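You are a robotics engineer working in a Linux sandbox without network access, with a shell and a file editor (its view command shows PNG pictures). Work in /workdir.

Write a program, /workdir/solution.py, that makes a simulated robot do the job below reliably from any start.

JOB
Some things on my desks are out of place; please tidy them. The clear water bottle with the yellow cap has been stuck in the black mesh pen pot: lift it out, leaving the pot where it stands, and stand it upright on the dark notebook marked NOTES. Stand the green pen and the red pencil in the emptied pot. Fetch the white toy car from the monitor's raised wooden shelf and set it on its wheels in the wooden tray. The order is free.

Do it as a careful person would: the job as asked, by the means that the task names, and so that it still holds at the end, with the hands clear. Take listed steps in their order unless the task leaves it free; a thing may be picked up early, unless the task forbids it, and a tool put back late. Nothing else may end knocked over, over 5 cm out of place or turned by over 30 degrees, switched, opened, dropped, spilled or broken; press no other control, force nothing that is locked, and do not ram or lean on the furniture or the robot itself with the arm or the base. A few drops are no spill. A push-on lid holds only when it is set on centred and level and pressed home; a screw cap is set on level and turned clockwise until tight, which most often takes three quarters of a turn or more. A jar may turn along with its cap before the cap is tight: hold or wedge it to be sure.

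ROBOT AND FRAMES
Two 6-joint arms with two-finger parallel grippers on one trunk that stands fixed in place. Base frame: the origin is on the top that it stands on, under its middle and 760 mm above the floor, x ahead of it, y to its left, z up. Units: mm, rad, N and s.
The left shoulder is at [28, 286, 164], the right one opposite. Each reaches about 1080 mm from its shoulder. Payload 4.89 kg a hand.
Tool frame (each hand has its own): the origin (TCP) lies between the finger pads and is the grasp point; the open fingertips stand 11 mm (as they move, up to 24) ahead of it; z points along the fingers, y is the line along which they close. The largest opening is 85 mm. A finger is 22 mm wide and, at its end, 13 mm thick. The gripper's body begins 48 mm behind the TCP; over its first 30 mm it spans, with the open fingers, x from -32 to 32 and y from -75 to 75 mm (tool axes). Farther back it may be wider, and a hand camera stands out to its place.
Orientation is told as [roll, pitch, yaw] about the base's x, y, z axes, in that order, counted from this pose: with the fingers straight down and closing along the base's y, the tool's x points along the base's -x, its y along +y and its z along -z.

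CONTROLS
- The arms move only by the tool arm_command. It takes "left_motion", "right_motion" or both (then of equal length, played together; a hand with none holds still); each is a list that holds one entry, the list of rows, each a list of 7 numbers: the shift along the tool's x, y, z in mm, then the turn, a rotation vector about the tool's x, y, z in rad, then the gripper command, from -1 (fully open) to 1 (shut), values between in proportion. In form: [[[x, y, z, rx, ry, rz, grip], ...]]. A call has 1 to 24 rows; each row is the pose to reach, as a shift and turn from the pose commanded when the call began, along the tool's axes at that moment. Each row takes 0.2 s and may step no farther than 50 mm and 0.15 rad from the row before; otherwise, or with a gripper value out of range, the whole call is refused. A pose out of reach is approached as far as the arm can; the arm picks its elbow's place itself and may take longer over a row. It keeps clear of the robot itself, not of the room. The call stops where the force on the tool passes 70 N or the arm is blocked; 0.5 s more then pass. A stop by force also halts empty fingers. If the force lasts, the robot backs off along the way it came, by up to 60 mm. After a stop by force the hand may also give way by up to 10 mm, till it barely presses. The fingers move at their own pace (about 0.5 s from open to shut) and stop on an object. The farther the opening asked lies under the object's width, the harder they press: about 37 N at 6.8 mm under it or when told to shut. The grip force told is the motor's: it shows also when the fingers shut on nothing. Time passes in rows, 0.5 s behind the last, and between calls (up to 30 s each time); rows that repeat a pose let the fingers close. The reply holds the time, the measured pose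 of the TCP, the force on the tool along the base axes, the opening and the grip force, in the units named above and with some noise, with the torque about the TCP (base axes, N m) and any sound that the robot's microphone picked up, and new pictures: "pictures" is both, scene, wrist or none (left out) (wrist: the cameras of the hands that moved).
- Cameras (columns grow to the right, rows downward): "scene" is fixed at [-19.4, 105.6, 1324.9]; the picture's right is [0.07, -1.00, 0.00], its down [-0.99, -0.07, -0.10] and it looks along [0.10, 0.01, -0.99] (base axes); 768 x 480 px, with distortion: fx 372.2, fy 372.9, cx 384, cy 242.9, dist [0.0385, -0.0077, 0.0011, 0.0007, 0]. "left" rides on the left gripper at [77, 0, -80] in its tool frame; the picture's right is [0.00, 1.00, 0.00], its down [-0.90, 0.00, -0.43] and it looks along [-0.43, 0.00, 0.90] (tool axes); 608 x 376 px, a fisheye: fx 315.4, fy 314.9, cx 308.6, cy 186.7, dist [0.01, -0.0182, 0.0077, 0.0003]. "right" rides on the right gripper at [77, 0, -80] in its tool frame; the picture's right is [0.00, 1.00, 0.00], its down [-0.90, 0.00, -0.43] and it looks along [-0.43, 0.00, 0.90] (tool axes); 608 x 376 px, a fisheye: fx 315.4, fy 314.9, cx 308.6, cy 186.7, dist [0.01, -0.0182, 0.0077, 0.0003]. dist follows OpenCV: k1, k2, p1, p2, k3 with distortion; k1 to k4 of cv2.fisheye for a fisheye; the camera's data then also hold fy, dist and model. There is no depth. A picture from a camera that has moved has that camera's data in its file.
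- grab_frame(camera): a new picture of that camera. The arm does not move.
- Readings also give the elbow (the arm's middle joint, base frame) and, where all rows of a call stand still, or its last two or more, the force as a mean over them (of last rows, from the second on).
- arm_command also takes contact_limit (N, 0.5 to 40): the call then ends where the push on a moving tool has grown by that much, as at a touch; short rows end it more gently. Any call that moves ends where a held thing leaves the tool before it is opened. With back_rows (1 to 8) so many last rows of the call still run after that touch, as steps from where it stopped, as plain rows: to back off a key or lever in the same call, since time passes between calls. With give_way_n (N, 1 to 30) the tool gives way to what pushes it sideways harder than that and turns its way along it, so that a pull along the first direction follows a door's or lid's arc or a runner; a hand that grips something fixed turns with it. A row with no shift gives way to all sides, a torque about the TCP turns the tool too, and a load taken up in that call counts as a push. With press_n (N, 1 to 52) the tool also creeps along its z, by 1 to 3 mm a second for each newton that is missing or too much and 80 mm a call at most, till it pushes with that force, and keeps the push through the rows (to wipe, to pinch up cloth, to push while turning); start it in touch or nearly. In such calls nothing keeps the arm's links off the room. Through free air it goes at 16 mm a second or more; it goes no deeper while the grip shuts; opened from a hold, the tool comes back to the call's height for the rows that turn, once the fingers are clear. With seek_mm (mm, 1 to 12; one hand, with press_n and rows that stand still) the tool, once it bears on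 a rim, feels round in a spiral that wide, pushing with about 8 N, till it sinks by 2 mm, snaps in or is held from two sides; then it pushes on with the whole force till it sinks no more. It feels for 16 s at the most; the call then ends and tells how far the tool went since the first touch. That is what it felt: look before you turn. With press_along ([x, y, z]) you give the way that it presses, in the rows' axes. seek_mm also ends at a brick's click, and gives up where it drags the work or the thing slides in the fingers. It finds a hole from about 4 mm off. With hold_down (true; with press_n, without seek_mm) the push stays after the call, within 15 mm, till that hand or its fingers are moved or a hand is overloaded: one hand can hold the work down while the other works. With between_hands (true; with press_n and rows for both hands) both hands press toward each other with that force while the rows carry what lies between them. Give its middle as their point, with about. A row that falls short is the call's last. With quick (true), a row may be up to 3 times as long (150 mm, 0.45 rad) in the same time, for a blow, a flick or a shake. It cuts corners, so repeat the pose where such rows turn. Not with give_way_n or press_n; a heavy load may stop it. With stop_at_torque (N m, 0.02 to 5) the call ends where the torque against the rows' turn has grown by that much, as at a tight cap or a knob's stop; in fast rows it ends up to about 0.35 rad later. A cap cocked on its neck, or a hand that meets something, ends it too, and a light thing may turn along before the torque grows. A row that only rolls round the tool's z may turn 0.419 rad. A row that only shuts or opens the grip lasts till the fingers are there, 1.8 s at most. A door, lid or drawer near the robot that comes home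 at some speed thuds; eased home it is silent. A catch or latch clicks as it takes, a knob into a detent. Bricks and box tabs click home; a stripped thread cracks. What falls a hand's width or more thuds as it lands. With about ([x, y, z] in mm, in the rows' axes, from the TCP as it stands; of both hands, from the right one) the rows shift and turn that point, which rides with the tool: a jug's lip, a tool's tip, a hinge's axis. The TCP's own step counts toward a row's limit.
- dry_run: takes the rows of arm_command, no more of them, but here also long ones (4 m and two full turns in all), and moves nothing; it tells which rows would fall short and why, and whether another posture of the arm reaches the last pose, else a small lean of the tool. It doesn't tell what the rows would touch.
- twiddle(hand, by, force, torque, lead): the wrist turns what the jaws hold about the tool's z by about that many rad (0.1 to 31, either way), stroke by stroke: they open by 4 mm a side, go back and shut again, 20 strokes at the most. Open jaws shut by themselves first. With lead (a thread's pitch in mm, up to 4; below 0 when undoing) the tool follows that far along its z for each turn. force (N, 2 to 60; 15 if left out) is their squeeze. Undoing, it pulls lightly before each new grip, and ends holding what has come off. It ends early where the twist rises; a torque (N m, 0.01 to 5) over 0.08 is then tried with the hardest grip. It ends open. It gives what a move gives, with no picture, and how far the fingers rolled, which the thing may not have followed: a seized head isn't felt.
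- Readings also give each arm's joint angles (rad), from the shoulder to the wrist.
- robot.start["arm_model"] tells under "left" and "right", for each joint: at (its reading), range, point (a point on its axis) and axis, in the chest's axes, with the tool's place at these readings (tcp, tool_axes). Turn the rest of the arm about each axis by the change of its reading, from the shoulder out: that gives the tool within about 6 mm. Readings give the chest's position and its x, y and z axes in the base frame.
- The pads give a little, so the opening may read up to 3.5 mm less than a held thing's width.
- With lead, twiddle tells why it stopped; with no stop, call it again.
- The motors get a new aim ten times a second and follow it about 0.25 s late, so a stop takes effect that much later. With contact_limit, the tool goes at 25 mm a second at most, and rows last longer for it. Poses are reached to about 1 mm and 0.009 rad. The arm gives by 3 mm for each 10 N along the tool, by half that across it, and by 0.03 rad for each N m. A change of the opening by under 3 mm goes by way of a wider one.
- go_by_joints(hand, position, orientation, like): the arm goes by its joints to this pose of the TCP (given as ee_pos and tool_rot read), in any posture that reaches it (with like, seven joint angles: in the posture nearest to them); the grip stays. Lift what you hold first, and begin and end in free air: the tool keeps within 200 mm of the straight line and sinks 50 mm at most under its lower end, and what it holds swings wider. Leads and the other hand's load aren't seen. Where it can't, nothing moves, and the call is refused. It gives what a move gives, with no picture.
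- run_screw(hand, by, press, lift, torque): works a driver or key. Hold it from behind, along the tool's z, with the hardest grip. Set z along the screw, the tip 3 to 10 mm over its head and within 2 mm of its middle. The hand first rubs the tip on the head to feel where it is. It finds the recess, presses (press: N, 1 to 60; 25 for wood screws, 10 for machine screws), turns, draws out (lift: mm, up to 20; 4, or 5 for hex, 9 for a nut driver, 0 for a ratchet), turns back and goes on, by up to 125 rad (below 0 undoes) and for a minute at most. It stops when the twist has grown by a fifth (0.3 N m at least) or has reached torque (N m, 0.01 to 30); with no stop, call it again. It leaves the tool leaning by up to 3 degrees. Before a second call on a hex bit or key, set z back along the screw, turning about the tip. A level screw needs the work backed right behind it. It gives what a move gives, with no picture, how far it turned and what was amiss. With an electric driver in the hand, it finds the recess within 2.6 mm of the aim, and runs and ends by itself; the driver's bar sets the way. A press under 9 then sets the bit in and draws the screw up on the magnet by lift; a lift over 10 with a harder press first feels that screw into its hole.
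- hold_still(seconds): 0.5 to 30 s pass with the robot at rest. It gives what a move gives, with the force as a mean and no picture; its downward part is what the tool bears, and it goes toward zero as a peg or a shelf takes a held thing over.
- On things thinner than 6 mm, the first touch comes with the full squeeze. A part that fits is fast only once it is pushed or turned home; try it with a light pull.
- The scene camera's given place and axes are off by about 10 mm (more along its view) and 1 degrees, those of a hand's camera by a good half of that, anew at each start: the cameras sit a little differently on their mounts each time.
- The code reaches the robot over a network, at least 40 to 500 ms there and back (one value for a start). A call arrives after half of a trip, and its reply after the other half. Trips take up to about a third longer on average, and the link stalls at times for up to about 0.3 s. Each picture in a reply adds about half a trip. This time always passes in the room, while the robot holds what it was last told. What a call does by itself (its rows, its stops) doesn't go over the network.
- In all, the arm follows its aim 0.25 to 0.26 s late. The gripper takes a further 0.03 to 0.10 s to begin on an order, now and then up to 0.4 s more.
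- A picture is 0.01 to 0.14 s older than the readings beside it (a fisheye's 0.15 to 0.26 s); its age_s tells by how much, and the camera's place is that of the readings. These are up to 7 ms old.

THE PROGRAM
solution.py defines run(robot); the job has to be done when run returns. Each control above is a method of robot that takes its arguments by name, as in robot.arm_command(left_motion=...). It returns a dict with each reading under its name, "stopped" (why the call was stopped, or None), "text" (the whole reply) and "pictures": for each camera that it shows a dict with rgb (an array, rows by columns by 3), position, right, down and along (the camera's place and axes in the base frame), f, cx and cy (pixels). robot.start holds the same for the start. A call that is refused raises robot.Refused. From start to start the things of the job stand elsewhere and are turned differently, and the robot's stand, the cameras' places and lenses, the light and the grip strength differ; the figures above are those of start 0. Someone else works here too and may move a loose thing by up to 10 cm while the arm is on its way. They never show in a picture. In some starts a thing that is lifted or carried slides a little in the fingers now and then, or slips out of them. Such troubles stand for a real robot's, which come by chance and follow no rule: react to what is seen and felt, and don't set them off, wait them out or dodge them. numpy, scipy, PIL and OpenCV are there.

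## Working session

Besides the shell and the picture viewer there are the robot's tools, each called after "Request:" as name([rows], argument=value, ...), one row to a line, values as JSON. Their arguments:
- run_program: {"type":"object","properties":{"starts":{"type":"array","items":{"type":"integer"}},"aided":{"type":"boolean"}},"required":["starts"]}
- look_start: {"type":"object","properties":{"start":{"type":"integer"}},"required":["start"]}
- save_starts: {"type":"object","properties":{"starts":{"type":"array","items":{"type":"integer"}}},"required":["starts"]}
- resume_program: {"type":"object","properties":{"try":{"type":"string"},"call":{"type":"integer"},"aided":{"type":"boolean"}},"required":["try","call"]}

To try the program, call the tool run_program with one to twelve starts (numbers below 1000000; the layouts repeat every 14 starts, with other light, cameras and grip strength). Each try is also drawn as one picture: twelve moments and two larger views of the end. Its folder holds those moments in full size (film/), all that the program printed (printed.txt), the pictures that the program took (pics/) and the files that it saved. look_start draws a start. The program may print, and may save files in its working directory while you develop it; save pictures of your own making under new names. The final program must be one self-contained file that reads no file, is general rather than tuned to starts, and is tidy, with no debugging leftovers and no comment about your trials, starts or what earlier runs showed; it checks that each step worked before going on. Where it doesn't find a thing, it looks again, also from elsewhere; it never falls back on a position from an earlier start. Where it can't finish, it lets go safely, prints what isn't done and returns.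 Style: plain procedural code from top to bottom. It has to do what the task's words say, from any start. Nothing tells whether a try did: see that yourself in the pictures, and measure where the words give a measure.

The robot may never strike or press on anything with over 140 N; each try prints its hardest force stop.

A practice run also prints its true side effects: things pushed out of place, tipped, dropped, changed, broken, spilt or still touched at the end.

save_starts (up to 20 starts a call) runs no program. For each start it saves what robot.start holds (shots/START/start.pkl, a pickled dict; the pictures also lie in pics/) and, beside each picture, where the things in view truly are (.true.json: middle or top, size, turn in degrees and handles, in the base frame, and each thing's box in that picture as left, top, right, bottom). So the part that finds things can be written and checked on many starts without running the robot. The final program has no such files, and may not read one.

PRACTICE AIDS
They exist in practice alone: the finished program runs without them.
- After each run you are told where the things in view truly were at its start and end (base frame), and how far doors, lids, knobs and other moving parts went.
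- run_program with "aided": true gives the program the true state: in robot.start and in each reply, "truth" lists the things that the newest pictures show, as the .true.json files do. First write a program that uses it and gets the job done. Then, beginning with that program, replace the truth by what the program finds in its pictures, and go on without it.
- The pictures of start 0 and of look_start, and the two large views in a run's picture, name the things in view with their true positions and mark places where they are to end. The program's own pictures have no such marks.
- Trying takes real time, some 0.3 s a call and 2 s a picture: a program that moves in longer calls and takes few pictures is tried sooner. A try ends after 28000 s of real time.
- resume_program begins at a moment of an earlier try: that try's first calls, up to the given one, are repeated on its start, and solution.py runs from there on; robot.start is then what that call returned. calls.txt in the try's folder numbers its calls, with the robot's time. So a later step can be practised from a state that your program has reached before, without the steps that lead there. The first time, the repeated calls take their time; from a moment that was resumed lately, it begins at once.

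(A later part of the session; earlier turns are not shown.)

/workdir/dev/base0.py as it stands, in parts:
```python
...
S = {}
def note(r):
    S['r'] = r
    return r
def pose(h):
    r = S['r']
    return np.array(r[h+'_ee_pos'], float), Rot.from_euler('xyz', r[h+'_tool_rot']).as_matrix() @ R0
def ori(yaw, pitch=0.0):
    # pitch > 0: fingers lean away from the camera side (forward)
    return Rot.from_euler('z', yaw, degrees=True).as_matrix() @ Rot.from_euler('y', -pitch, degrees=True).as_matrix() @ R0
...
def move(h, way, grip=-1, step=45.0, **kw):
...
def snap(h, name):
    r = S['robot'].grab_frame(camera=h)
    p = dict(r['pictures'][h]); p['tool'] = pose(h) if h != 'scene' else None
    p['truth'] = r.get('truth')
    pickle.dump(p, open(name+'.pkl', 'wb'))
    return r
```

Request:
run_program(starts=[0], aided=true)

```text
start 0: the program ran to its end; ended at 20 s after 16 calls; force stops 0; side effects: none; picture: runs/003_start0/film.png
truly, at the start (base frame, mm): water bottle middle [400.0, 0.0, 111.0], turned 0.0 degrees; notebook middle [440.0, -160.0, 7.0], turned -88.0 degrees; pen middle [108.0, 7.0, 5.0], turned -103.0 degrees; pen pot top [400.0, 0.0, 4.0], turned 0.0 degrees; pencil middle [122.0, -89.0, 4.0], turned 1.0 degrees; toy coupe middle [-53.0, 947.0, 167.0], turned 4.0 degrees; wooden tray top [530.0, 60.0, 6.0], turned 90.0 degrees; spray bottle trigger middle [563.0, -270.0, 225.0], turned to -0.0 degrees (shut 0.0, open 20.0); spray bottle middle [600.0, -270.0, 135.0], turned 0.0 degrees; lid middle [400.0, 0.0, 214.0], turned 0.0 degrees; power strip switch middle [652.0, 215.0, 40.0], turned to 12.0 degrees (shut -12.0, open 12.0); water dish middle [590.0, -400.0, 20.0], turned 0.0 degrees; wooden tray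 middle [530.0, 60.0, 23.0], turned 90.0 degrees; capo jaw middle [526.0, -310.0, 6.0], turned to -0.0 degrees (shut 0.0, open 25.0); guitar capo middle [512.0, -312.0, 6.0], turned 100.0 degrees; aa battery middle [501.0, 314.0, 7.0], turned 20.0 degrees
truly, at the end (base frame, mm): water bottle middle [400.0, 0.0, 111.0], turned 0.0 degrees; notebook middle [440.0, -160.0, 7.0], turned -88.0 degrees; pen middle [108.0, 7.0, 5.0], turned -103.0 degrees; pen pot top [400.0, 0.0, 4.0], turned 0.0 degrees; pencil middle [122.0, -89.0, 4.0], turned 1.0 degrees; toy coupe middle [-53.0, 947.0, 167.0], turned 4.0 degrees; wooden tray top [530.0, 60.0, 6.0], turned 90.0 degrees; toy car rear wheel middle [-76.0, 945.0, 161.0], turned to -0.0 degrees (shut 0.0, open 360.0); toy car front wheel middle [-29.0, 949.0, 161.0], turned to -0.0 degrees (shut 0.0, open 360.0); toy car front wheel middle [-201.0, 944.0, 161.0], turned to -0.0 degrees (shut 0.0, open 360.0); toy roadster middle [-224.0, 946.0, 167.0], turned -4.0 degrees; monitor screen middle [-157.0, 979.0, 519.0], turned to -0.0 degrees (shut 0.0, open 15.0); studio speaker middle [97.0, 1036.0, 247.0], turned -17.0 degrees; toy car rear wheel middle [-247.0, 948.0, 161.0], turned to -0.0 degrees (shut 0.0, open 360.0); computer monitor middle [-141.0, 1040.0, 363.0], turned 1.0 degrees; headphone volume knob middle [-45.0, 918.0, 30.0], turned to 160.0 degrees (shut 0.0, open 270.0)
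truly, parts that move: spray bottle trigger turns from 0 (shut) to 20 (open) degrees: -0 at the start, -0 to -0 on the way, -0 at the end; power strip switch turns from -12 (shut) to 12 (open) degrees: 12 at the start, 12 to 12 on the way, 12 at the end; capo jaw turns from 0 (shut) to 25 (open) degrees: -0 at the start, -0 to -0 on the way, -0 at the end; echo mix knob turns from 0 (shut) to 270 (open) degrees: 135 at the start, 135 to 135 on the way, 135 at the end; echo time knob turns from 0 (shut) to 270 (open) degrees: 135 at the start, 135 to 135 on the way, 135 at the end; tempo dial turns from 0 (shut) to 270 (open) degrees: 67.5 at the start, 67.5 to 67.5 on the way, 67.5 at the end; metronome switch turns from -12 (shut) to 12 (open) degrees: -12 at the start, -12 to -12 on the way, -12 at the end; monitor screen turns from 0 (shut) to 15 (open) degrees: -0 at the start, -0 to -0 on the way, -0 at the end
], [253.0, 51.0, 3.0], [312.0, 41.0, 17.0], [327.0, 129.0, 29.0]], 'top_z': 32.0}, {'name': 'pen pot', 'centre': [400.0, 0.0, 49.0], 'size': [80.0, 80.0, 98.0], 'yaw': 0.0, 'tilt': 0, 'foot_top_z': [0.0, 98.0]}, {'name': 'metronome switch', 'centre': [272.0, 265.0, 32.0], 'handles': [[278.0, 265.0, 35.0]], 'moves': 'turns', 'axis': [0.0, 1.0, 0.0], 'pivot': [272.0, 265.0, 30.0], 'now': -12.0, 'shut_open': [-12.0, 12.0]}, {'name': 'echo mix knob', 'centre': [316.0, -452.0, 43.0], 'handles': [[316.0, -452.0, 44.0]], 'moves': 'turns', 'axis': [0.0, 0.0, -1.0], 'pivot': [316.0, -452.0, 36.0], 'now': 135.0, 'shut_open': [0.0, 270.0]}, {'name': 'metronome', 'centre': [290.0, 240.0, 14.0], 'size': [100.0, 75.0, 28.0], 'yaw': -90.0, 'tilt': 0, 'foot_top_z': [0.0, 28.0]}, {'name': 'echo time knob', 'centre': [316.0, -418.0, 43.0], 'handles': [[316.0, -418.0, 44.0]],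 'moves': 'turns', 'axis': [0.0, 0.0, -1.0], 'pivot': [316.0, -418.0, 36.0], 'now': 135.0, 'shut_open': [0.0, 270.0]}], 'pictures': {}}
time_s: 16.5
left_ee_pos: [149.2, 780.6, 421.1]
left_tool_rot: [-0.006, -0.173, 1.569]
left_force: [-0.6, -0.6, -0.2]
left_moment: [0.01, 0.0, 0.01]
left_finger_gap: 85.2
left_finger_force: 0.1
left_joint angles: [-1.721, -0.429, 0.0, 1.763, 1.503, 1.538, -0.15]
left_elbow: [92.7, 249.0, 549.2]
right_ee_pos: [451.3, -518.4, 419.5]
right_tool_rot: [0.0, 0.0, 0.0]
right_force: [1.5, 0.0, 0.4]
right_moment: [-0.01, 0.0, 0.03]
right_finger_gap: 84.9
right_finger_force: 0.1
right_joint angles: [-0.586, -0.243, 0.0, 1.595, 1.353, 1.571, -0.586]
right_elbow: [-20.7, -359.0, 577.9]
left joints allow a turn about the tool's z of: [2.793, -3.142]
chest position: [0.1, -0.1, 164.2]
chest axes: [[1.0, 0.0001, 0.0], [-0.0001, 1.0, 0.0], [0.0, 0.0, 1.0]]
time_s: 19.7
left_ee_pos: [-49.0, 800.0, 319.9]
left_tool_rot: [0.004, -0.436, 1.569]
left_force: [-0.8, -0.3, 0.3]
left_moment: [0.0, 0.03, -0.03]
left_finger_gap: 85.2
left_finger_force: 0.0
left_joint angles: [-2.409, -0.546, 0.0, 2.162, 1.92, 1.253, -0.791]
left_elbow: [227.6, 277.4, 526.3]
right_ee_pos: [451.1, -518.8, 419.4]
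right_tool_rot: [0.0, 0.0, 0.0]
right_force: [0.2, -0.5, -0.5]
right_moment: [0.01, 0.01, 0.0]
right_finger_gap: 84.9
right_finger_force: 0.0
right_joint angles: [-0.586, -0.243, 0.0, 1.595, 1.353, 1.571, -0.586]
right_elbow: [-20.7, -359.0, 577.9]
left joints allow a turn about the tool's z of: [2.269, -3.84]
chest position: [0.1, -0.1, 164.2]
chest axes: [[1.0, 0.0, 0.0], [0.0, 1.0, 0.0], [0.0, 0.0, 1.0]]
```

```bash
cd /workdir/runs/003_start0; ls . pics film; cat calls.txt | cut -c1-200; cut -c1-900 printed.txt | head -80
```

```text
.:
a1.pkl
a2.pkl
a3.pkl
a4.pkl
a5.pkl
a6.pkl
calls.txt
film
film.png
pics
printed.txt
solution.py

film:
00_0s.png
01_0s.png
02_7s.png
03_7s.png
04_14s.png
05_14s.png
06_20s.png
07_20s.png
08_20s.png
09_20s.png
10_20s.png
11_20s.png

pics:
000_left.json
000_left.png
000_right.json
000_right.png
000_scene.json
000_scene.png
006_left.json
006_left.png
008_left.json
008_left.png
013_left.json
013_left.png
015_left.json
015_left.png
018_left.json
018_left.png
019_scene.json
019_scene.png
1 1.2 s arm_command
2 2.5 s arm_command
3 4.5 s arm_command
4 6.6 s arm_command
5 6.7 s grab_frame
6 9.8 s arm_command
7 9.9 s grab_frame
8 10.1 s dry_run
9 14.3 s arm_command
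10 16.5 s arm_command
11 16.6 s grab_frame
12 18.3 s arm_command
13 18.4 s grab_frame
14 19.7 s arm_command
15 19.8 s grab_frame
16 20.0 s grab_frame
['Refused', 'start']
time_s: 2.5
left_ee_pos: [601.1, 153.5, 420.7]
left_tool_rot: [0.0, 0.0, 0.0]
left_force: [-0.4, 0.3, -0.1]
left_moment: [0.03, 0.01, 0.01]
left_finger_gap: 85.2
left_finger_force: 0.1
left_joint angles: [0.234, 0.251, 0.0, 1.096, 1.347, 1.571, 0.234]
left_elbow: [160.1, 388.6, 576.8]
right_ee_pos: [662.4, -305.6, 419.5]
right_tool_rot: [0.0, -0.002, 0.0]
right_force: [-0.2, 0.1, -0.9]
right_moment: [0.0, 0.0, 0.01]
right_finger_gap: 84.9
right_finger_force: 0.0
right_joint angles: [-0.033, 0.278, 0.0, 1.066, 1.344, 1.571, -0.033]
right_elbow: [174.9, -413.7, 573.0]
right joints allow a turn about the tool's z of: [2.967, -2.967]
chest position: [0.1, -0.1, 164.2]
chest axes: [[1.0, 0.0, 0.0], [0.0, 1.0, 0.0], [0.0, 0.0, 1.0]]
dict_keys(['stopped', 'text', 'time_s', 'left_ee_pos', 'left_tool_rot', 'left_force', 'left_moment', 'left_finger_gap', 'left_finger_force', 'left_joint angles', 'left_elbow', 'right_ee_pos', 'right_tool_rot', 'right_force', 'right_moment', 'right_finger_gap', 'right_finger_force', 'right_joint angles', 'right_elbow', "right joints allow a turn about the tool's z of", 'chest position', 'chest axes', 'truth', 'pictures'])
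time_s: 6.6
left_ee_pos: [330.1, -0.7, 418.8]
left_tool_rot: [0.002, 0.345, -0.002]
left_force: [-1.2, 0.2, 0.2]
left_moment: [0.0, -0.01, 0.0]
left_finger_gap: 85.2
left_finger_force: 0.0
left_joint angles: [0.628, 0.127, 0.0, 1.213, 1.058, 1.372, 0.597]
left_elbow: [100.3, 382.7, 584.2]
right_ee_pos: [451.1, -518.4, 419.4]
right_tool_rot: [0.0, 0.0, 0.0]
right_force: [0.6, 0.6, -0.3]
right_moment: [-0.03, -0.03, 0.02]
right_finger_gap: 84.9
right_finger_force: 0.2
right_joint angles: [-0.585, -0.243, 0.0, 1.595, 1.353, 1.571, -0.585]
right_elbow: [-20.7, -359.0, 577.9]
left joints allow a turn about the tool's z of: [3.665, -2.443]
chest position: [0.1, -0.1, 164.2]
chest axes: [[1.0, 0.0, 0.0], [0.0, 1.0, 0.0], [0.0, 0.0, 1.0]]
taken dict_keys(['stopped', 'text', 'taken', 'truth', 'pictures'])
{'stopped': None, 'text': "left hand would fall short: row 2, 3, 4 (row 2: the arm would meet the robot's body; short by 33.0 mm and 0.0 rad; no clear posture reaches the last pose from here)", 'left hand would fall short': "row 2, 3, 4 (row 2: the arm would meet the robot's body; short by 33.0 mm and 0.0 rad; no clear posture reaches the last pose from here)", 'truth': [{'name': 'water bottle', 'centre': [400.0, 0.0, 111.0], 'size': [64.0, 64.0, 213.0], 'yaw': 0.0, 'tilt': 0, 'foot_top_z': [4.0, 217.0]}, {'name': 'notebook', 'centre': [440.0, -160.0, 7.0], 'size': [155.0, 210.0, 13.0], 'yaw': -88.0, 'tilt': 0, 'foot_top_z': [0.0, 13.0]}, {'name': 'pen', 'centre': [108.0, 7.0, 5.0], 'size': [142.0, 12.0, 10.0], 'yaw': -103.0, 'tilt': 0, 'foot_top_z': [0.0, 10.0]}, {'name': 'pen pot', 'top': [400.0, 0.0, 4.0], 'size': [55.0, 55.0], 'yaw': 0.0}, {'name': 'pencil', 'centre': [122.0, -89.0, 
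time_s: 16.5
left_ee_pos: [149.2, 780.6, 421.1]
left_tool_rot: [-0.006, -0.173, 1.569]
left_force: [-0.6, -0.6, -0.2]
left_moment: [0.01, 0.0, 0.01]
left_finger_gap: 85.2
left_finger_force: 0.1
left_joint angles: [-1.721, -0.429, 0.0, 1.763, 1.503, 1.538, -0.15]
left_elbow: [92.7, 249.0, 549.2]
right_ee_pos: [451.3, -518.4, 419.5]
right_tool_rot: [0.0, 0.0, 0.0]
right_force: [1.5, 0.0, 0.4]
right_moment: [-0.01, 0.0, 0.03]
right_finger_gap: 84.9
right_finger_force: 0.1
right_joint angles: [-0.586, -0.243, 0.0, 1.595, 1.353, 1.571, -0.586]
right_elbow: [-20.7, -359.0, 577.9]
left joints allow a turn about the tool's z of: [2.793, -3.142]
chest position: [0.1, -0.1, 164.2]
chest axes: [[1.0, 0.0001, 0.0], [-0.0001, 1.0, 0.0], [0.0, 0.0, 1.0]]
time_s: 19.7
left_ee_pos: [-49.0, 800.0, 319.9]
left_tool_rot: [0.004, -0.436, 1.569]
left_force: [-0.8, -0.3, 0.3]
left_moment: [0.0, 0.03, -0.03]
left_finger_gap: 85.2
left_finger_force: 0.0
left_joint angles: [-2.409, -0.546, 0.0, 2.162, 1.92, 1.253, -0.791]
left_elbow: [227.6, 277.4, 526.3]
right_ee_pos: [451.1, -518.8, 419.4]
right_tool_rot: [0.0, 0.0, 0.0]
right_force: [0.2, -0.5, -0.5]
right_moment: [0.01, 0.01, 0.0]
right_finger_gap: 84.9
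right_finger_force: 0.0
right_joint angles: [-0.586, -0.243, 0.0, 1.595, 1.353, 1.571, -0.586]
```

```bash
cd /workdir/dev; cat > mont.py <<'EOF'
import sys, cv2, numpy as np
def mont(out, ims, cols=2, size=None):
    ims=[cv2.imread(f) if isinstance(f,str) else f for f in ims]
    size=size or (ims[0].shape[1],ims[0].shape[0])
    ims=[cv2.resize(i,size,interpolation=cv2.INTER_AREA if i.shape[1]>size[0] else cv2.INTER_CUBIC) for i in ims]
    while len(ims)%cols: ims.append(np.zeros_like(ims[0]))
    cv2.imwrite(out,np.vstack([np.hstack(ims[k:k+cols]) for k in range(0,len(ims),cols)]))
if __name__=='__main__':
    w=int(sys.argv[3]); i=cv2.imread(sys.argv[4])
    mont(sys.argv[1], sys.argv[4:], int(sys.argv[2]), (w, w*i.shape[0]//i.shape[1]))
EOF
P=../runs/003_start0/pics; python3 mont.py v.png 2 850 $P/006_left.png $P/008_left.png $P/013_left.png $P/015_left.png $P/018_left.png $P/019_scene.png
python3 -c "
import pickle
for n in ['a4','a5']:
  p=pickle.load(open('../runs/003_start0/'+n+'.pkl','rb'))
  for t in p['truth']:
    if any(k in t['name'] for k in ['monitor','speaker','toy','shelf','cup','tumbler']): print(t)
"
```

```text
{'name': 'toy coupe', 'centre': [-53.0, 947.0, 167.0], 'size': [74.0, 27.0, 17.0], 'yaw': 4.0, 'tilt': 0, 'foot_top_z': [159.0, 176.0]}
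{'name': 'monitor power button', 'centre': [117.0, 897.0, 356.0], 'handles': [[117.0, 896.0, 356.0]], 'moves': 'slides', 'axis': [0.2, 0.98, -0.02], 'now': -0.0, 'shut_open': [0.0, 1.0]}
{'name': 'monitor screen', 'centre': [-157.0, 979.0, 519.0], 'handles': [[-159.0, 969.0, 714.0]], 'moves': 'turns', 'axis': [-0.98, 0.2, 0.0], 'pivot': [-151.0, 1007.0, 525.0], 'now': -0.0, 'shut_open': [0.0, 15.0]}
{'name': 'computer monitor', 'centre': [-141.0, 1040.0, 363.0], 'size': [310.0, 266.0, 440.0], 'yaw': 1.0, 'tilt': 0, 'foot_top_z': [143.0, 583.0]}
{'name': 'studio speaker', 'centre': [97.0, 1036.0, 247.0], 'size': [100.0, 143.0, 207.0], 'yaw': -17.0, 'tilt': 0, 'foot_top_z': [143.0, 350.0]}
{'name': 'toy roadster', 'centre': [-224.0, 946.0, 167.0], 'size': [80.0, 27.0, 16.0], 'yaw': -4.0, 'tilt': 0, 'foot_top_z': [159.0, 174.0]}
{'name': 'toy coupe', 'centre': [-53.0, 947.0, 167.0], 'size': [74.0, 27.0, 17.0], 'yaw': 4.0, 'tilt': 0, 'foot_top_z': [159.0, 176.0]}
{'name': 'toy car rear wheel', 'centre': [-76.0, 945.0, 161.0], 'moves': 'turns', 'axis': [-0.07, 1.0, 0.0], 'pivot': [-76.0, 945.0, 161.0], 'now': -0.0, 'shut_open': [0.0, 360.0]}
{'name': 'toy car front wheel', 'centre': [-29.0, 949.0, 161.0], 'moves': 'turns', 'axis': [-0.07, 1.0, 0.0], 'pivot': [-29.0, 949.0, 161.0], 'now': -0.0, 'shut_open': [0.0, 360.0]}
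{'name': 'toy car front wheel', 'centre': [-201.0, 944.0, 161.0], 'moves': 'turns', 'axis': [0.07, 1.0, 0.0], 'pivot': [-201.0, 944.0, 161.0], 'now': -0.0, 'shut_open': [0.0, 360.0]}
{'name': 'toy roadster', 'centre': [-224.0, 946.0, 167.0], 'size': [80.0, 27.0, 16.0], 'yaw': -4.0, 'tilt': 0, 'foot_top_z': [159.0, 174.0]}
{'name': 'monitor screen', 'centre': [-157.0, 979.0, 519.0], 'handles': [[-159.0, 969.0, 714.0]], 'moves': 'turns', 'axis': [-0.98, 0.2, 0.0], 'pivot': [-151.0, 1007.0, 525.0], 'now': -0.0, 'shut_open': [0.0, 15.0]}
{'name': 'studio speaker', 'centre': [97.0, 1036.0, 247.0], 'size': [100.0, 143.0, 207.0], 'yaw': -17.0, 'tilt': 0, 'foot_top_z': [143.0, 350.0]}
{'name': 'toy car rear wheel', 'centre': [-247.0, 948.0, 161.0], 'moves': 'turns', 'axis': [0.07, 1.0, 0.0], 'pivot': [-247.0, 948.0, 161.0], 'now': -0.0, 'shut_open': [0.0, 360.0]}
{'name': 'computer monitor', 'centre': [-141.0, 1040.0, 363.0], 'size': [310.0, 266.0, 440.0], 'yaw': 1.0, 'tilt': 0, 'foot_top_z': [143.0, 583.0]}
```

View /workdir/dev/v.png

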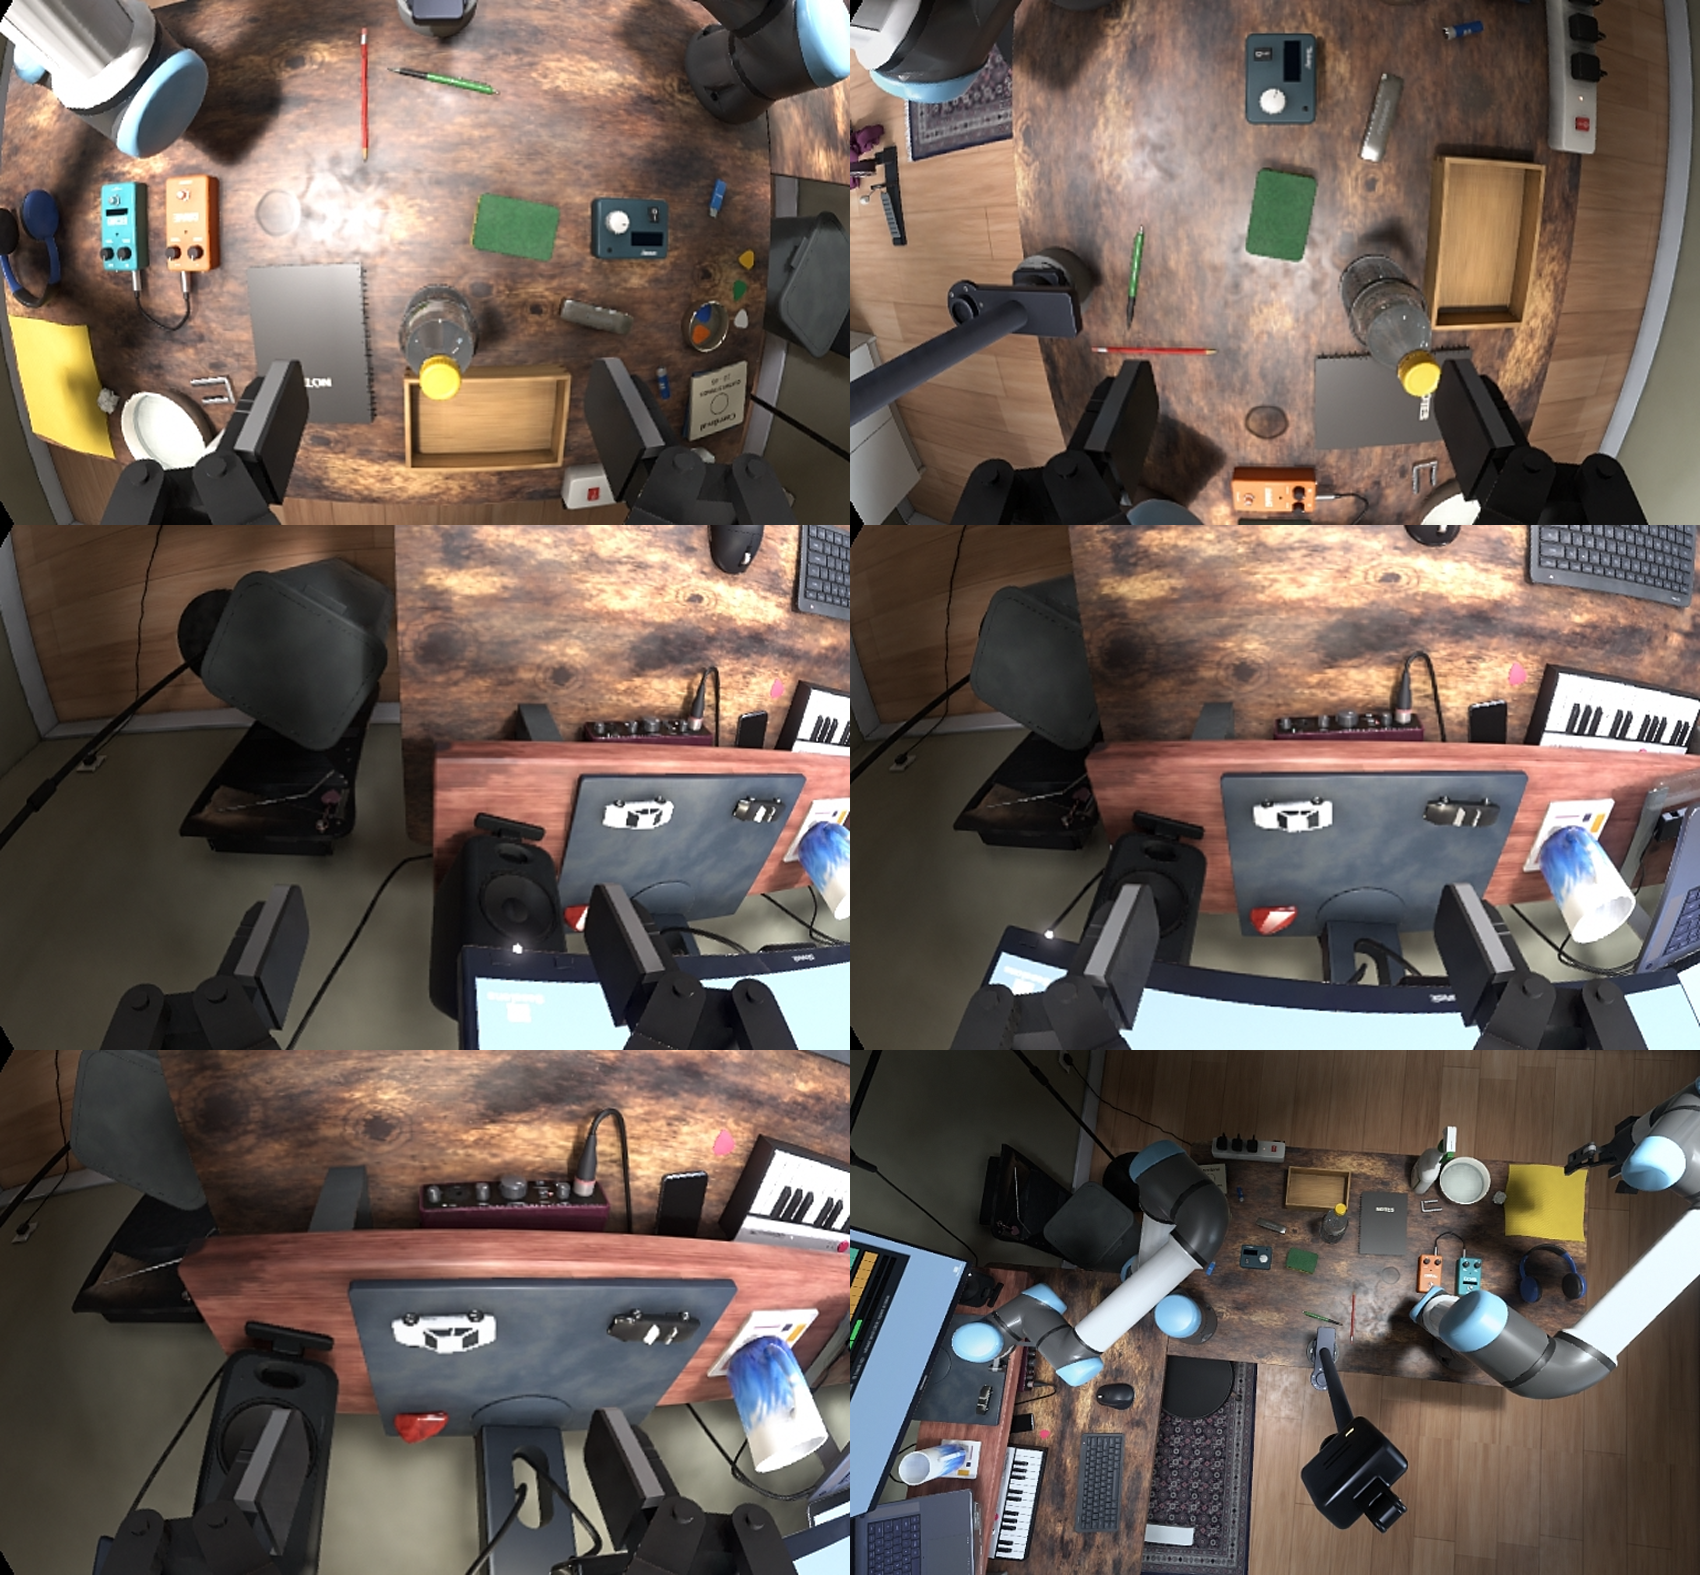

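```bash
cd /workdir/dev; cat base0.py > ../solution.py; cat >> ../solution.py <<'EOF'
def run(robot):
    S['robot'] = robot; note(robot.start)
    for h in ('left', 'right'):
        p, R = pose(h)
        r = move(h, [([p[0], p[1], 420], R)])
    r = move('right', [([450, -420, 420], ori(0)), ([230, -300, 300], ori(90, 40))])
    print(r['stopped'], r['right_ee_pos'])
    r = move('left', [([230, 0, 420], ori(-90, 0))])
    r = move('left', [([200, -20, 150], ori(0, 0))])
    snap('right', 'b1')
    for g, lean in [(-1, 0), (-0.75, 0), (-0.3, 0), (0.2, 0), (0.8, 0), (0.8, -30), (0.2, -30), (-0.8, -35)]:
        move('left', [([200, -20, 45], ori(0, lean))]*4, g)
        r = move('left', [([200, -20, 0], ori(0, lean))], g, step=3, contact_limit=3)
        print(g, lean, r['left_ee_pos'], r['left_tool_rot'], r['left_force'], r['left_finger_gap'], r['stopped'])
        if g == 0.2: snap('right', 'b2_%d' % -lean); snap('left', 'b3_%d' % -lean)
        move('left', [([200, -20, 45], ori(0, lean))], g)
    move('left', [([200, -20, 200], ori(0, 0))], 0.2)
    r = move('right', [([230, -250, 250], ori(90, 65))])
    snap('right', 'b4')
    move('left', [([200, -20, 200], ori(-90, 0))], 0.2)
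    snap('right', 'b5')
    move('left', [([200, -20, 200], ori(-90, 0))]*4, -1)
    snap('right', 'b6')
EOF
cat > geo.py <<'EOF'
import numpy as np, cv2, pickle
def rays(p, px):
    px=np.asarray(px,float).reshape(-1,1,2)
    K=np.array([[p['f'],0,p['cx']],[0,p['fy'],p['cy']],[0,0,1]])
    u=(cv2.fisheye.undistortPoints(px,K,np.array(p['dist'])) if p['model']=='fisheye' else cv2.undistortPoints(px,K,np.array(p['dist']))).reshape(-1,2)
    d=np.c_[u,np.ones(len(u))]@np.array([p['right'],p['down'],p['along']])
    return d/np.linalg.norm(d,axis=1,keepdims=True)
def tri(obs):
    A=np.zeros((3,3));b=np.zeros(3)
    for p,px in obs:
        d=rays(p,px)[0];M=np.eye(3)-np.outer(d,d);A+=M;b+=M@p['position']
    return np.linalg.solve(A,b)
def onz(p,px,z):
    d=rays(p,px); return p['position']+d*((z-p['position'][2])/d[:,2])[:,None]
EOF
python3 -c "
from geo import *
L=lambda n:pickle.load(open('../runs/003_start0/'+n+'.pkl','rb'))
a3,a4,a5=L('a3'),L('a4'),L('a5'); k=608/850
f=lambda x,y:np.array([x,y])*k
print('led',tri([(a3,f(517,948-525)),(a4,f(1048-850,935-525))]))
print('corner',tri([(a3,f(461,950-525)),(a4,f(1003-850,927-525))]))
print('logo',tri([(a3,f(803,957-525)),(a4,f(1445-850,997-525))]))
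print('foot corners',tri([(a4,f(1222-850,774-525)),(a5,f(349,1281-1050))]),tri([(a4,f(1528-850,773-525)),(a5,f(737,1287-1050))]))
print('edge',onz(a4,[f(1003-850,927-525),f(1100-850,948-525),f(1200-850,968-525),f(1300-850,981-525),f(1400-850,988-525),f(1580-850,985-525)],345))
print('shelf edge',onz(a5,[f(400,1229-1050),f(600,1233-1050)],143))
"
```

```text
led [ 99.69096356 909.3071584  342.61683274]
corner [133.01334011 904.65500576 345.24811564]
logo [-158.65097245  954.51074249  359.03008248]
foot corners [  5.87125547 912.58543209 154.21700762] [-291.97156752  906.89402078  160.54824373]
edge [[ 1.32219948e+02  9.03153012e+02  3.45000000e+02]
 [ 6.23701322e+01  9.12710464e+02  3.45000000e+02]
 [ 6.06405730e-01  9.27465597e+02  3.45000000e+02]
 [-6.12309556e+01  9.41711862e+02  3.45000000e+02]
 [-1.29846216e+02  9.58095973e+02  3.45000000e+02]
 [-3.11294706e+02  1.00409649e+03  3.45000000e+02]]
shelf edge [[ -29.38374914  876.1473386   143.        ]
 [-162.15117203  876.70884824  143.        ]]
```

Request:
run_program(starts=[2], aided=true)

```text
start 2: the program ran to its end; ended at 71 s after 41 calls; force stops 0; side effects: none; picture: runs/004_start2/film.png
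truly, at the start (base frame, mm): water bottle middle [400.0, 0.0, 111.0], turned 0.0 degrees; notebook middle [550.0, -141.0, 7.0], turned -89.0 degrees; pen middle [69.0, -188.0, 5.0], turned 172.0 degrees; pen pot top [400.0, 0.0, 4.0], turned 0.0 degrees; pencil middle [133.0, 77.0, 4.0], turned -138.0 degrees; toy coupe middle [-53.0, 947.0, 167.0], turned 4.0 degrees; wooden tray top [530.0, 60.0, 6.0], turned 90.0 degrees; spray bottle trigger middle [563.0, -270.0, 225.0], turned to -0.0 degrees (shut 0.0, open 20.0); lid middle [400.0, 0.0, 214.0], turned 0.0 degrees; power strip switch middle [652.0, 215.0, 40.0], turned to 12.0 degrees (shut -12.0, open 12.0); wooden tray middle [530.0, 60.0, 23.0], turned 90.0 degrees; spray bottle middle [600.0, -270.0, 135.0], turned 0.0 degrees; harmonica middle [400.0, 200.0, 11.0], turned -105.0 degrees; aa battery middle [501.0, 314.0, 7.0], turned 20.0 degrees; pen pot middle [400.0, 0.0, 49.0], turned 0.0 degrees; water dish middle [590.0, -400.0, 20.0], turned 0.0 degrees
truly, at the end (base frame, mm): water bottle middle [400.0, 0.0, 111.0], turned 0.0 degrees; notebook middle [550.0, -141.0, 7.0], turned -89.0 degrees; pen middle [69.0, -188.0, 5.0], turned 172.0 degrees; pen pot top [400.0, 0.0, 4.0], turned 0.0 degrees; pencil middle [133.0, 77.0, 4.0], turned -138.0 degrees; toy coupe middle [-53.0, 947.0, 167.0], turned 4.0 degrees; wooden tray top [530.0, 60.0, 6.0], turned 90.0 degrees; lid middle [400.0, 0.0, 214.0], turned 0.0 degrees; sponge middle [290.0, 90.0, 16.0]; drive gain knob middle [316.0, -298.0, 43.0], turned to 135.0 degrees (shut 0.0, open 270.0); pen pot middle [400.0, 0.0, 49.0], turned 0.0 degrees; drive tone knob middle [316.0, -332.0, 43.0], turned to 135.0 degrees (shut 0.0, open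 270.0); drive pedal middle [280.0, -315.0, 18.0], turned -90.0 degrees; echo time knob middle [316.0, -418.0, 43.0], turned to 135.0 degrees (shut 0.0, open 270.0); tempo dial middle [282.0, 213.0, 35.0], turned to 67.5 degrees (shut 0.0, open 270.0); patch lead plug middle [349.0, -331.0, 18.0], turned -90.0 degrees
truly, parts that move: spray bottle trigger turns from 0 (shut) to 20 (open) degrees: -0 at the start, -0 to -0 on the way, -0 at the end; power strip switch turns from -12 (shut) to 12 (open) degrees: 12 at the start, 12 to 12 on the way, 12 at the end; capo jaw turns from 0 (shut) to 25 (open) degrees: -0 at the start, -0 to -0 on the way, -0 at the end; drive pedal footswitch slides from 0 (shut) to 2 (open) mm: -0 at the start, -0 to -0 on the way, -0 at the end; drive gain knob turns from 0 (shut) to 270 (open) degrees: 135 at the start, 135 to 135 on the way, 135 at the end; drive tone knob turns from 0 (shut) to 270 (open) degrees: 135 at the start, 135 to 135 on the way, 135 at the end; echo pedal footswitch slides from 0 (shut) to 2 (open) mm: -0 at the start, -0 to -0 on the way, -0 at the end; echo time knob turns from 0 (shut) to 270 (open) degrees: 135 at the start, 135 to 135 on the way, 135 at the end
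 much as was asked; the commanded pose now lies on the row's line, as far along as the tool got
STOP stopped in row 10 (left hand): the force on the tool changed by as much as was asked; the commanded pose now lies on the row's line, as far along as the tool got
-0.3 0 [200.6, -21.6, 20.1] [0.002, 0.004, 0.003] [-0.4, 0.0, 0.8] 55.4 stopped in row 10 (left hand): the force on the tool changed by as much as was asked; the commanded pose now lies on the row's line, as far along as the tool got
STOP stopped in row 10 (left hand): the force on the tool changed by as much as was asked; the commanded pose now lies on the row's line, as far along as the tool got
0.2 0 [200.8, -21.1, 23.4] [-0.002, 0.005, -0.002] [-0.5, -0.4, 1.1] 34.5 stopped in row 10 (left hand): the force on the tool changed by as much as was asked; the commanded pose now lies on the row's line, as far along as the tool got
STOP stopped in row 9 (left hand): the force on the tool changed by as much as was asked; the commanded pose now lies on the row's line, as far along as the tool got
0.8 0 [201.1, -19.7, 24.2] [0.0, -0.002, 0.007] [0.4, 1.2, 0.1] 9.0 stopped in row 9 (left hand): the force on the tool changed by as much as was asked; the commanded pose now lies on the row's line, as far along as the tool got
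STOP stopped in row 8 (left hand): the force on the tool changed by as much as was asked; the commanded pose now lies on the row's line, as far along as the tool got
0.8 -30 [199.5, -20.8, 26.7] [0.002, 0.522, 0.003] [0.5, -0.2, 0.7] 9.0 stopped in row 8 (left hand): the force on the tool changed by as much as was asked; the commanded pose now lies on the row's line, as far along as the tool got
STOP stopped in row 10 (left hand): the force on the tool changed by as much as was asked; the commanded pose now lies on the row's line, as far along as the tool got
0.2 -30 [199.1, -21.1, 25.8] [0.002, 0.522, 0.002] [0.2, -0.5, 1.1] 33.6 stopped in row 10 (left hand): the force on the tool changed by as much as was asked; the commanded pose now lies on the row's line, as far along as the tool got
STOP stopped in row 11 (left hand): the force on the tool changed by as much as was asked; the commanded pose now lies on the row's line, as far along as the tool got
-0.8 -35 [201.0, -20.3, 18.0] [0.004, 0.614, -0.005] [1.0, -0.3, 0.4] 76.8 stopped in row 11 (left hand): the force on the tool changed by as much as was asked; the commanded pose now lies on the row's line, as far along as the tool got
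```

```bash
cd /workdir/dev; grep -v STOP ../runs/004_start2/printed.txt | cut -c1-110; ls ../runs/004_start2/pics/*.png; python3 -c "
import pickle,cv2
from mont import mont
L=lambda n:pickle.load(open('../runs/004_start2/'+n+'.pkl','rb'))['rgb'][...,::-1].copy()
mont('v.png',[L(n) for n in ['b1','b3_30','b2_30','b4','b5','b6']],2,(760,470))
"
```

```text
None [231.0, -298.3, 300.0]
-1 0 [200.8, -21.6, 10.9] [-0.002, -0.003, -0.002] [-0.4, -0.6, 0.3] 85.1 stopped in row 14 (left hand): the f
-0.75 0 [200.1, -20.9, 15.0] [-0.001, -0.002, -0.002] [-0.1, -1.1, 1.4] 74.4 stopped in row 12 (left hand): th
-0.3 0 [200.6, -21.6, 20.1] [0.002, 0.004, 0.003] [-0.4, 0.0, 0.8] 55.4 stopped in row 10 (left hand): the for
0.2 0 [200.8, -21.1, 23.4] [-0.002, 0.005, -0.002] [-0.5, -0.4, 1.1] 34.5 stopped in row 10 (left hand): the f
0.8 0 [201.1, -19.7, 24.2] [0.0, -0.002, 0.007] [0.4, 1.2, 0.1] 9.0 stopped in row 9 (left hand): the force on
0.8 -30 [199.5, -20.8, 26.7] [0.002, 0.522, 0.003] [0.5, -0.2, 0.7] 9.0 stopped in row 8 (left hand): the forc
0.2 -30 [199.1, -21.1, 25.8] [0.002, 0.522, 0.002] [0.2, -0.5, 1.1] 33.6 stopped in row 10 (left hand): the fo
-0.8 -35 [201.0, -20.3, 18.0] [0.004, 0.614, -0.005] [1.0, -0.3, 0.4] 76.8 stopped in row 11 (left hand): the 
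../runs/004_start2/pics/000_left.png
../runs/004_start2/pics/000_right.png
../runs/004_start2/pics/000_scene.png
../runs/004_start2/pics/008_right.png
../runs/004_start2/pics/024_right.png
../runs/004_start2/pics/025_left.png
../runs/004_start2/pics/038_right.png
../runs/004_start2/pics/039_left.png
../runs/004_start2/pics/047_right.png
../runs/004_start2/pics/050_right.png
../runs/004_start2/pics/052_right.png
```

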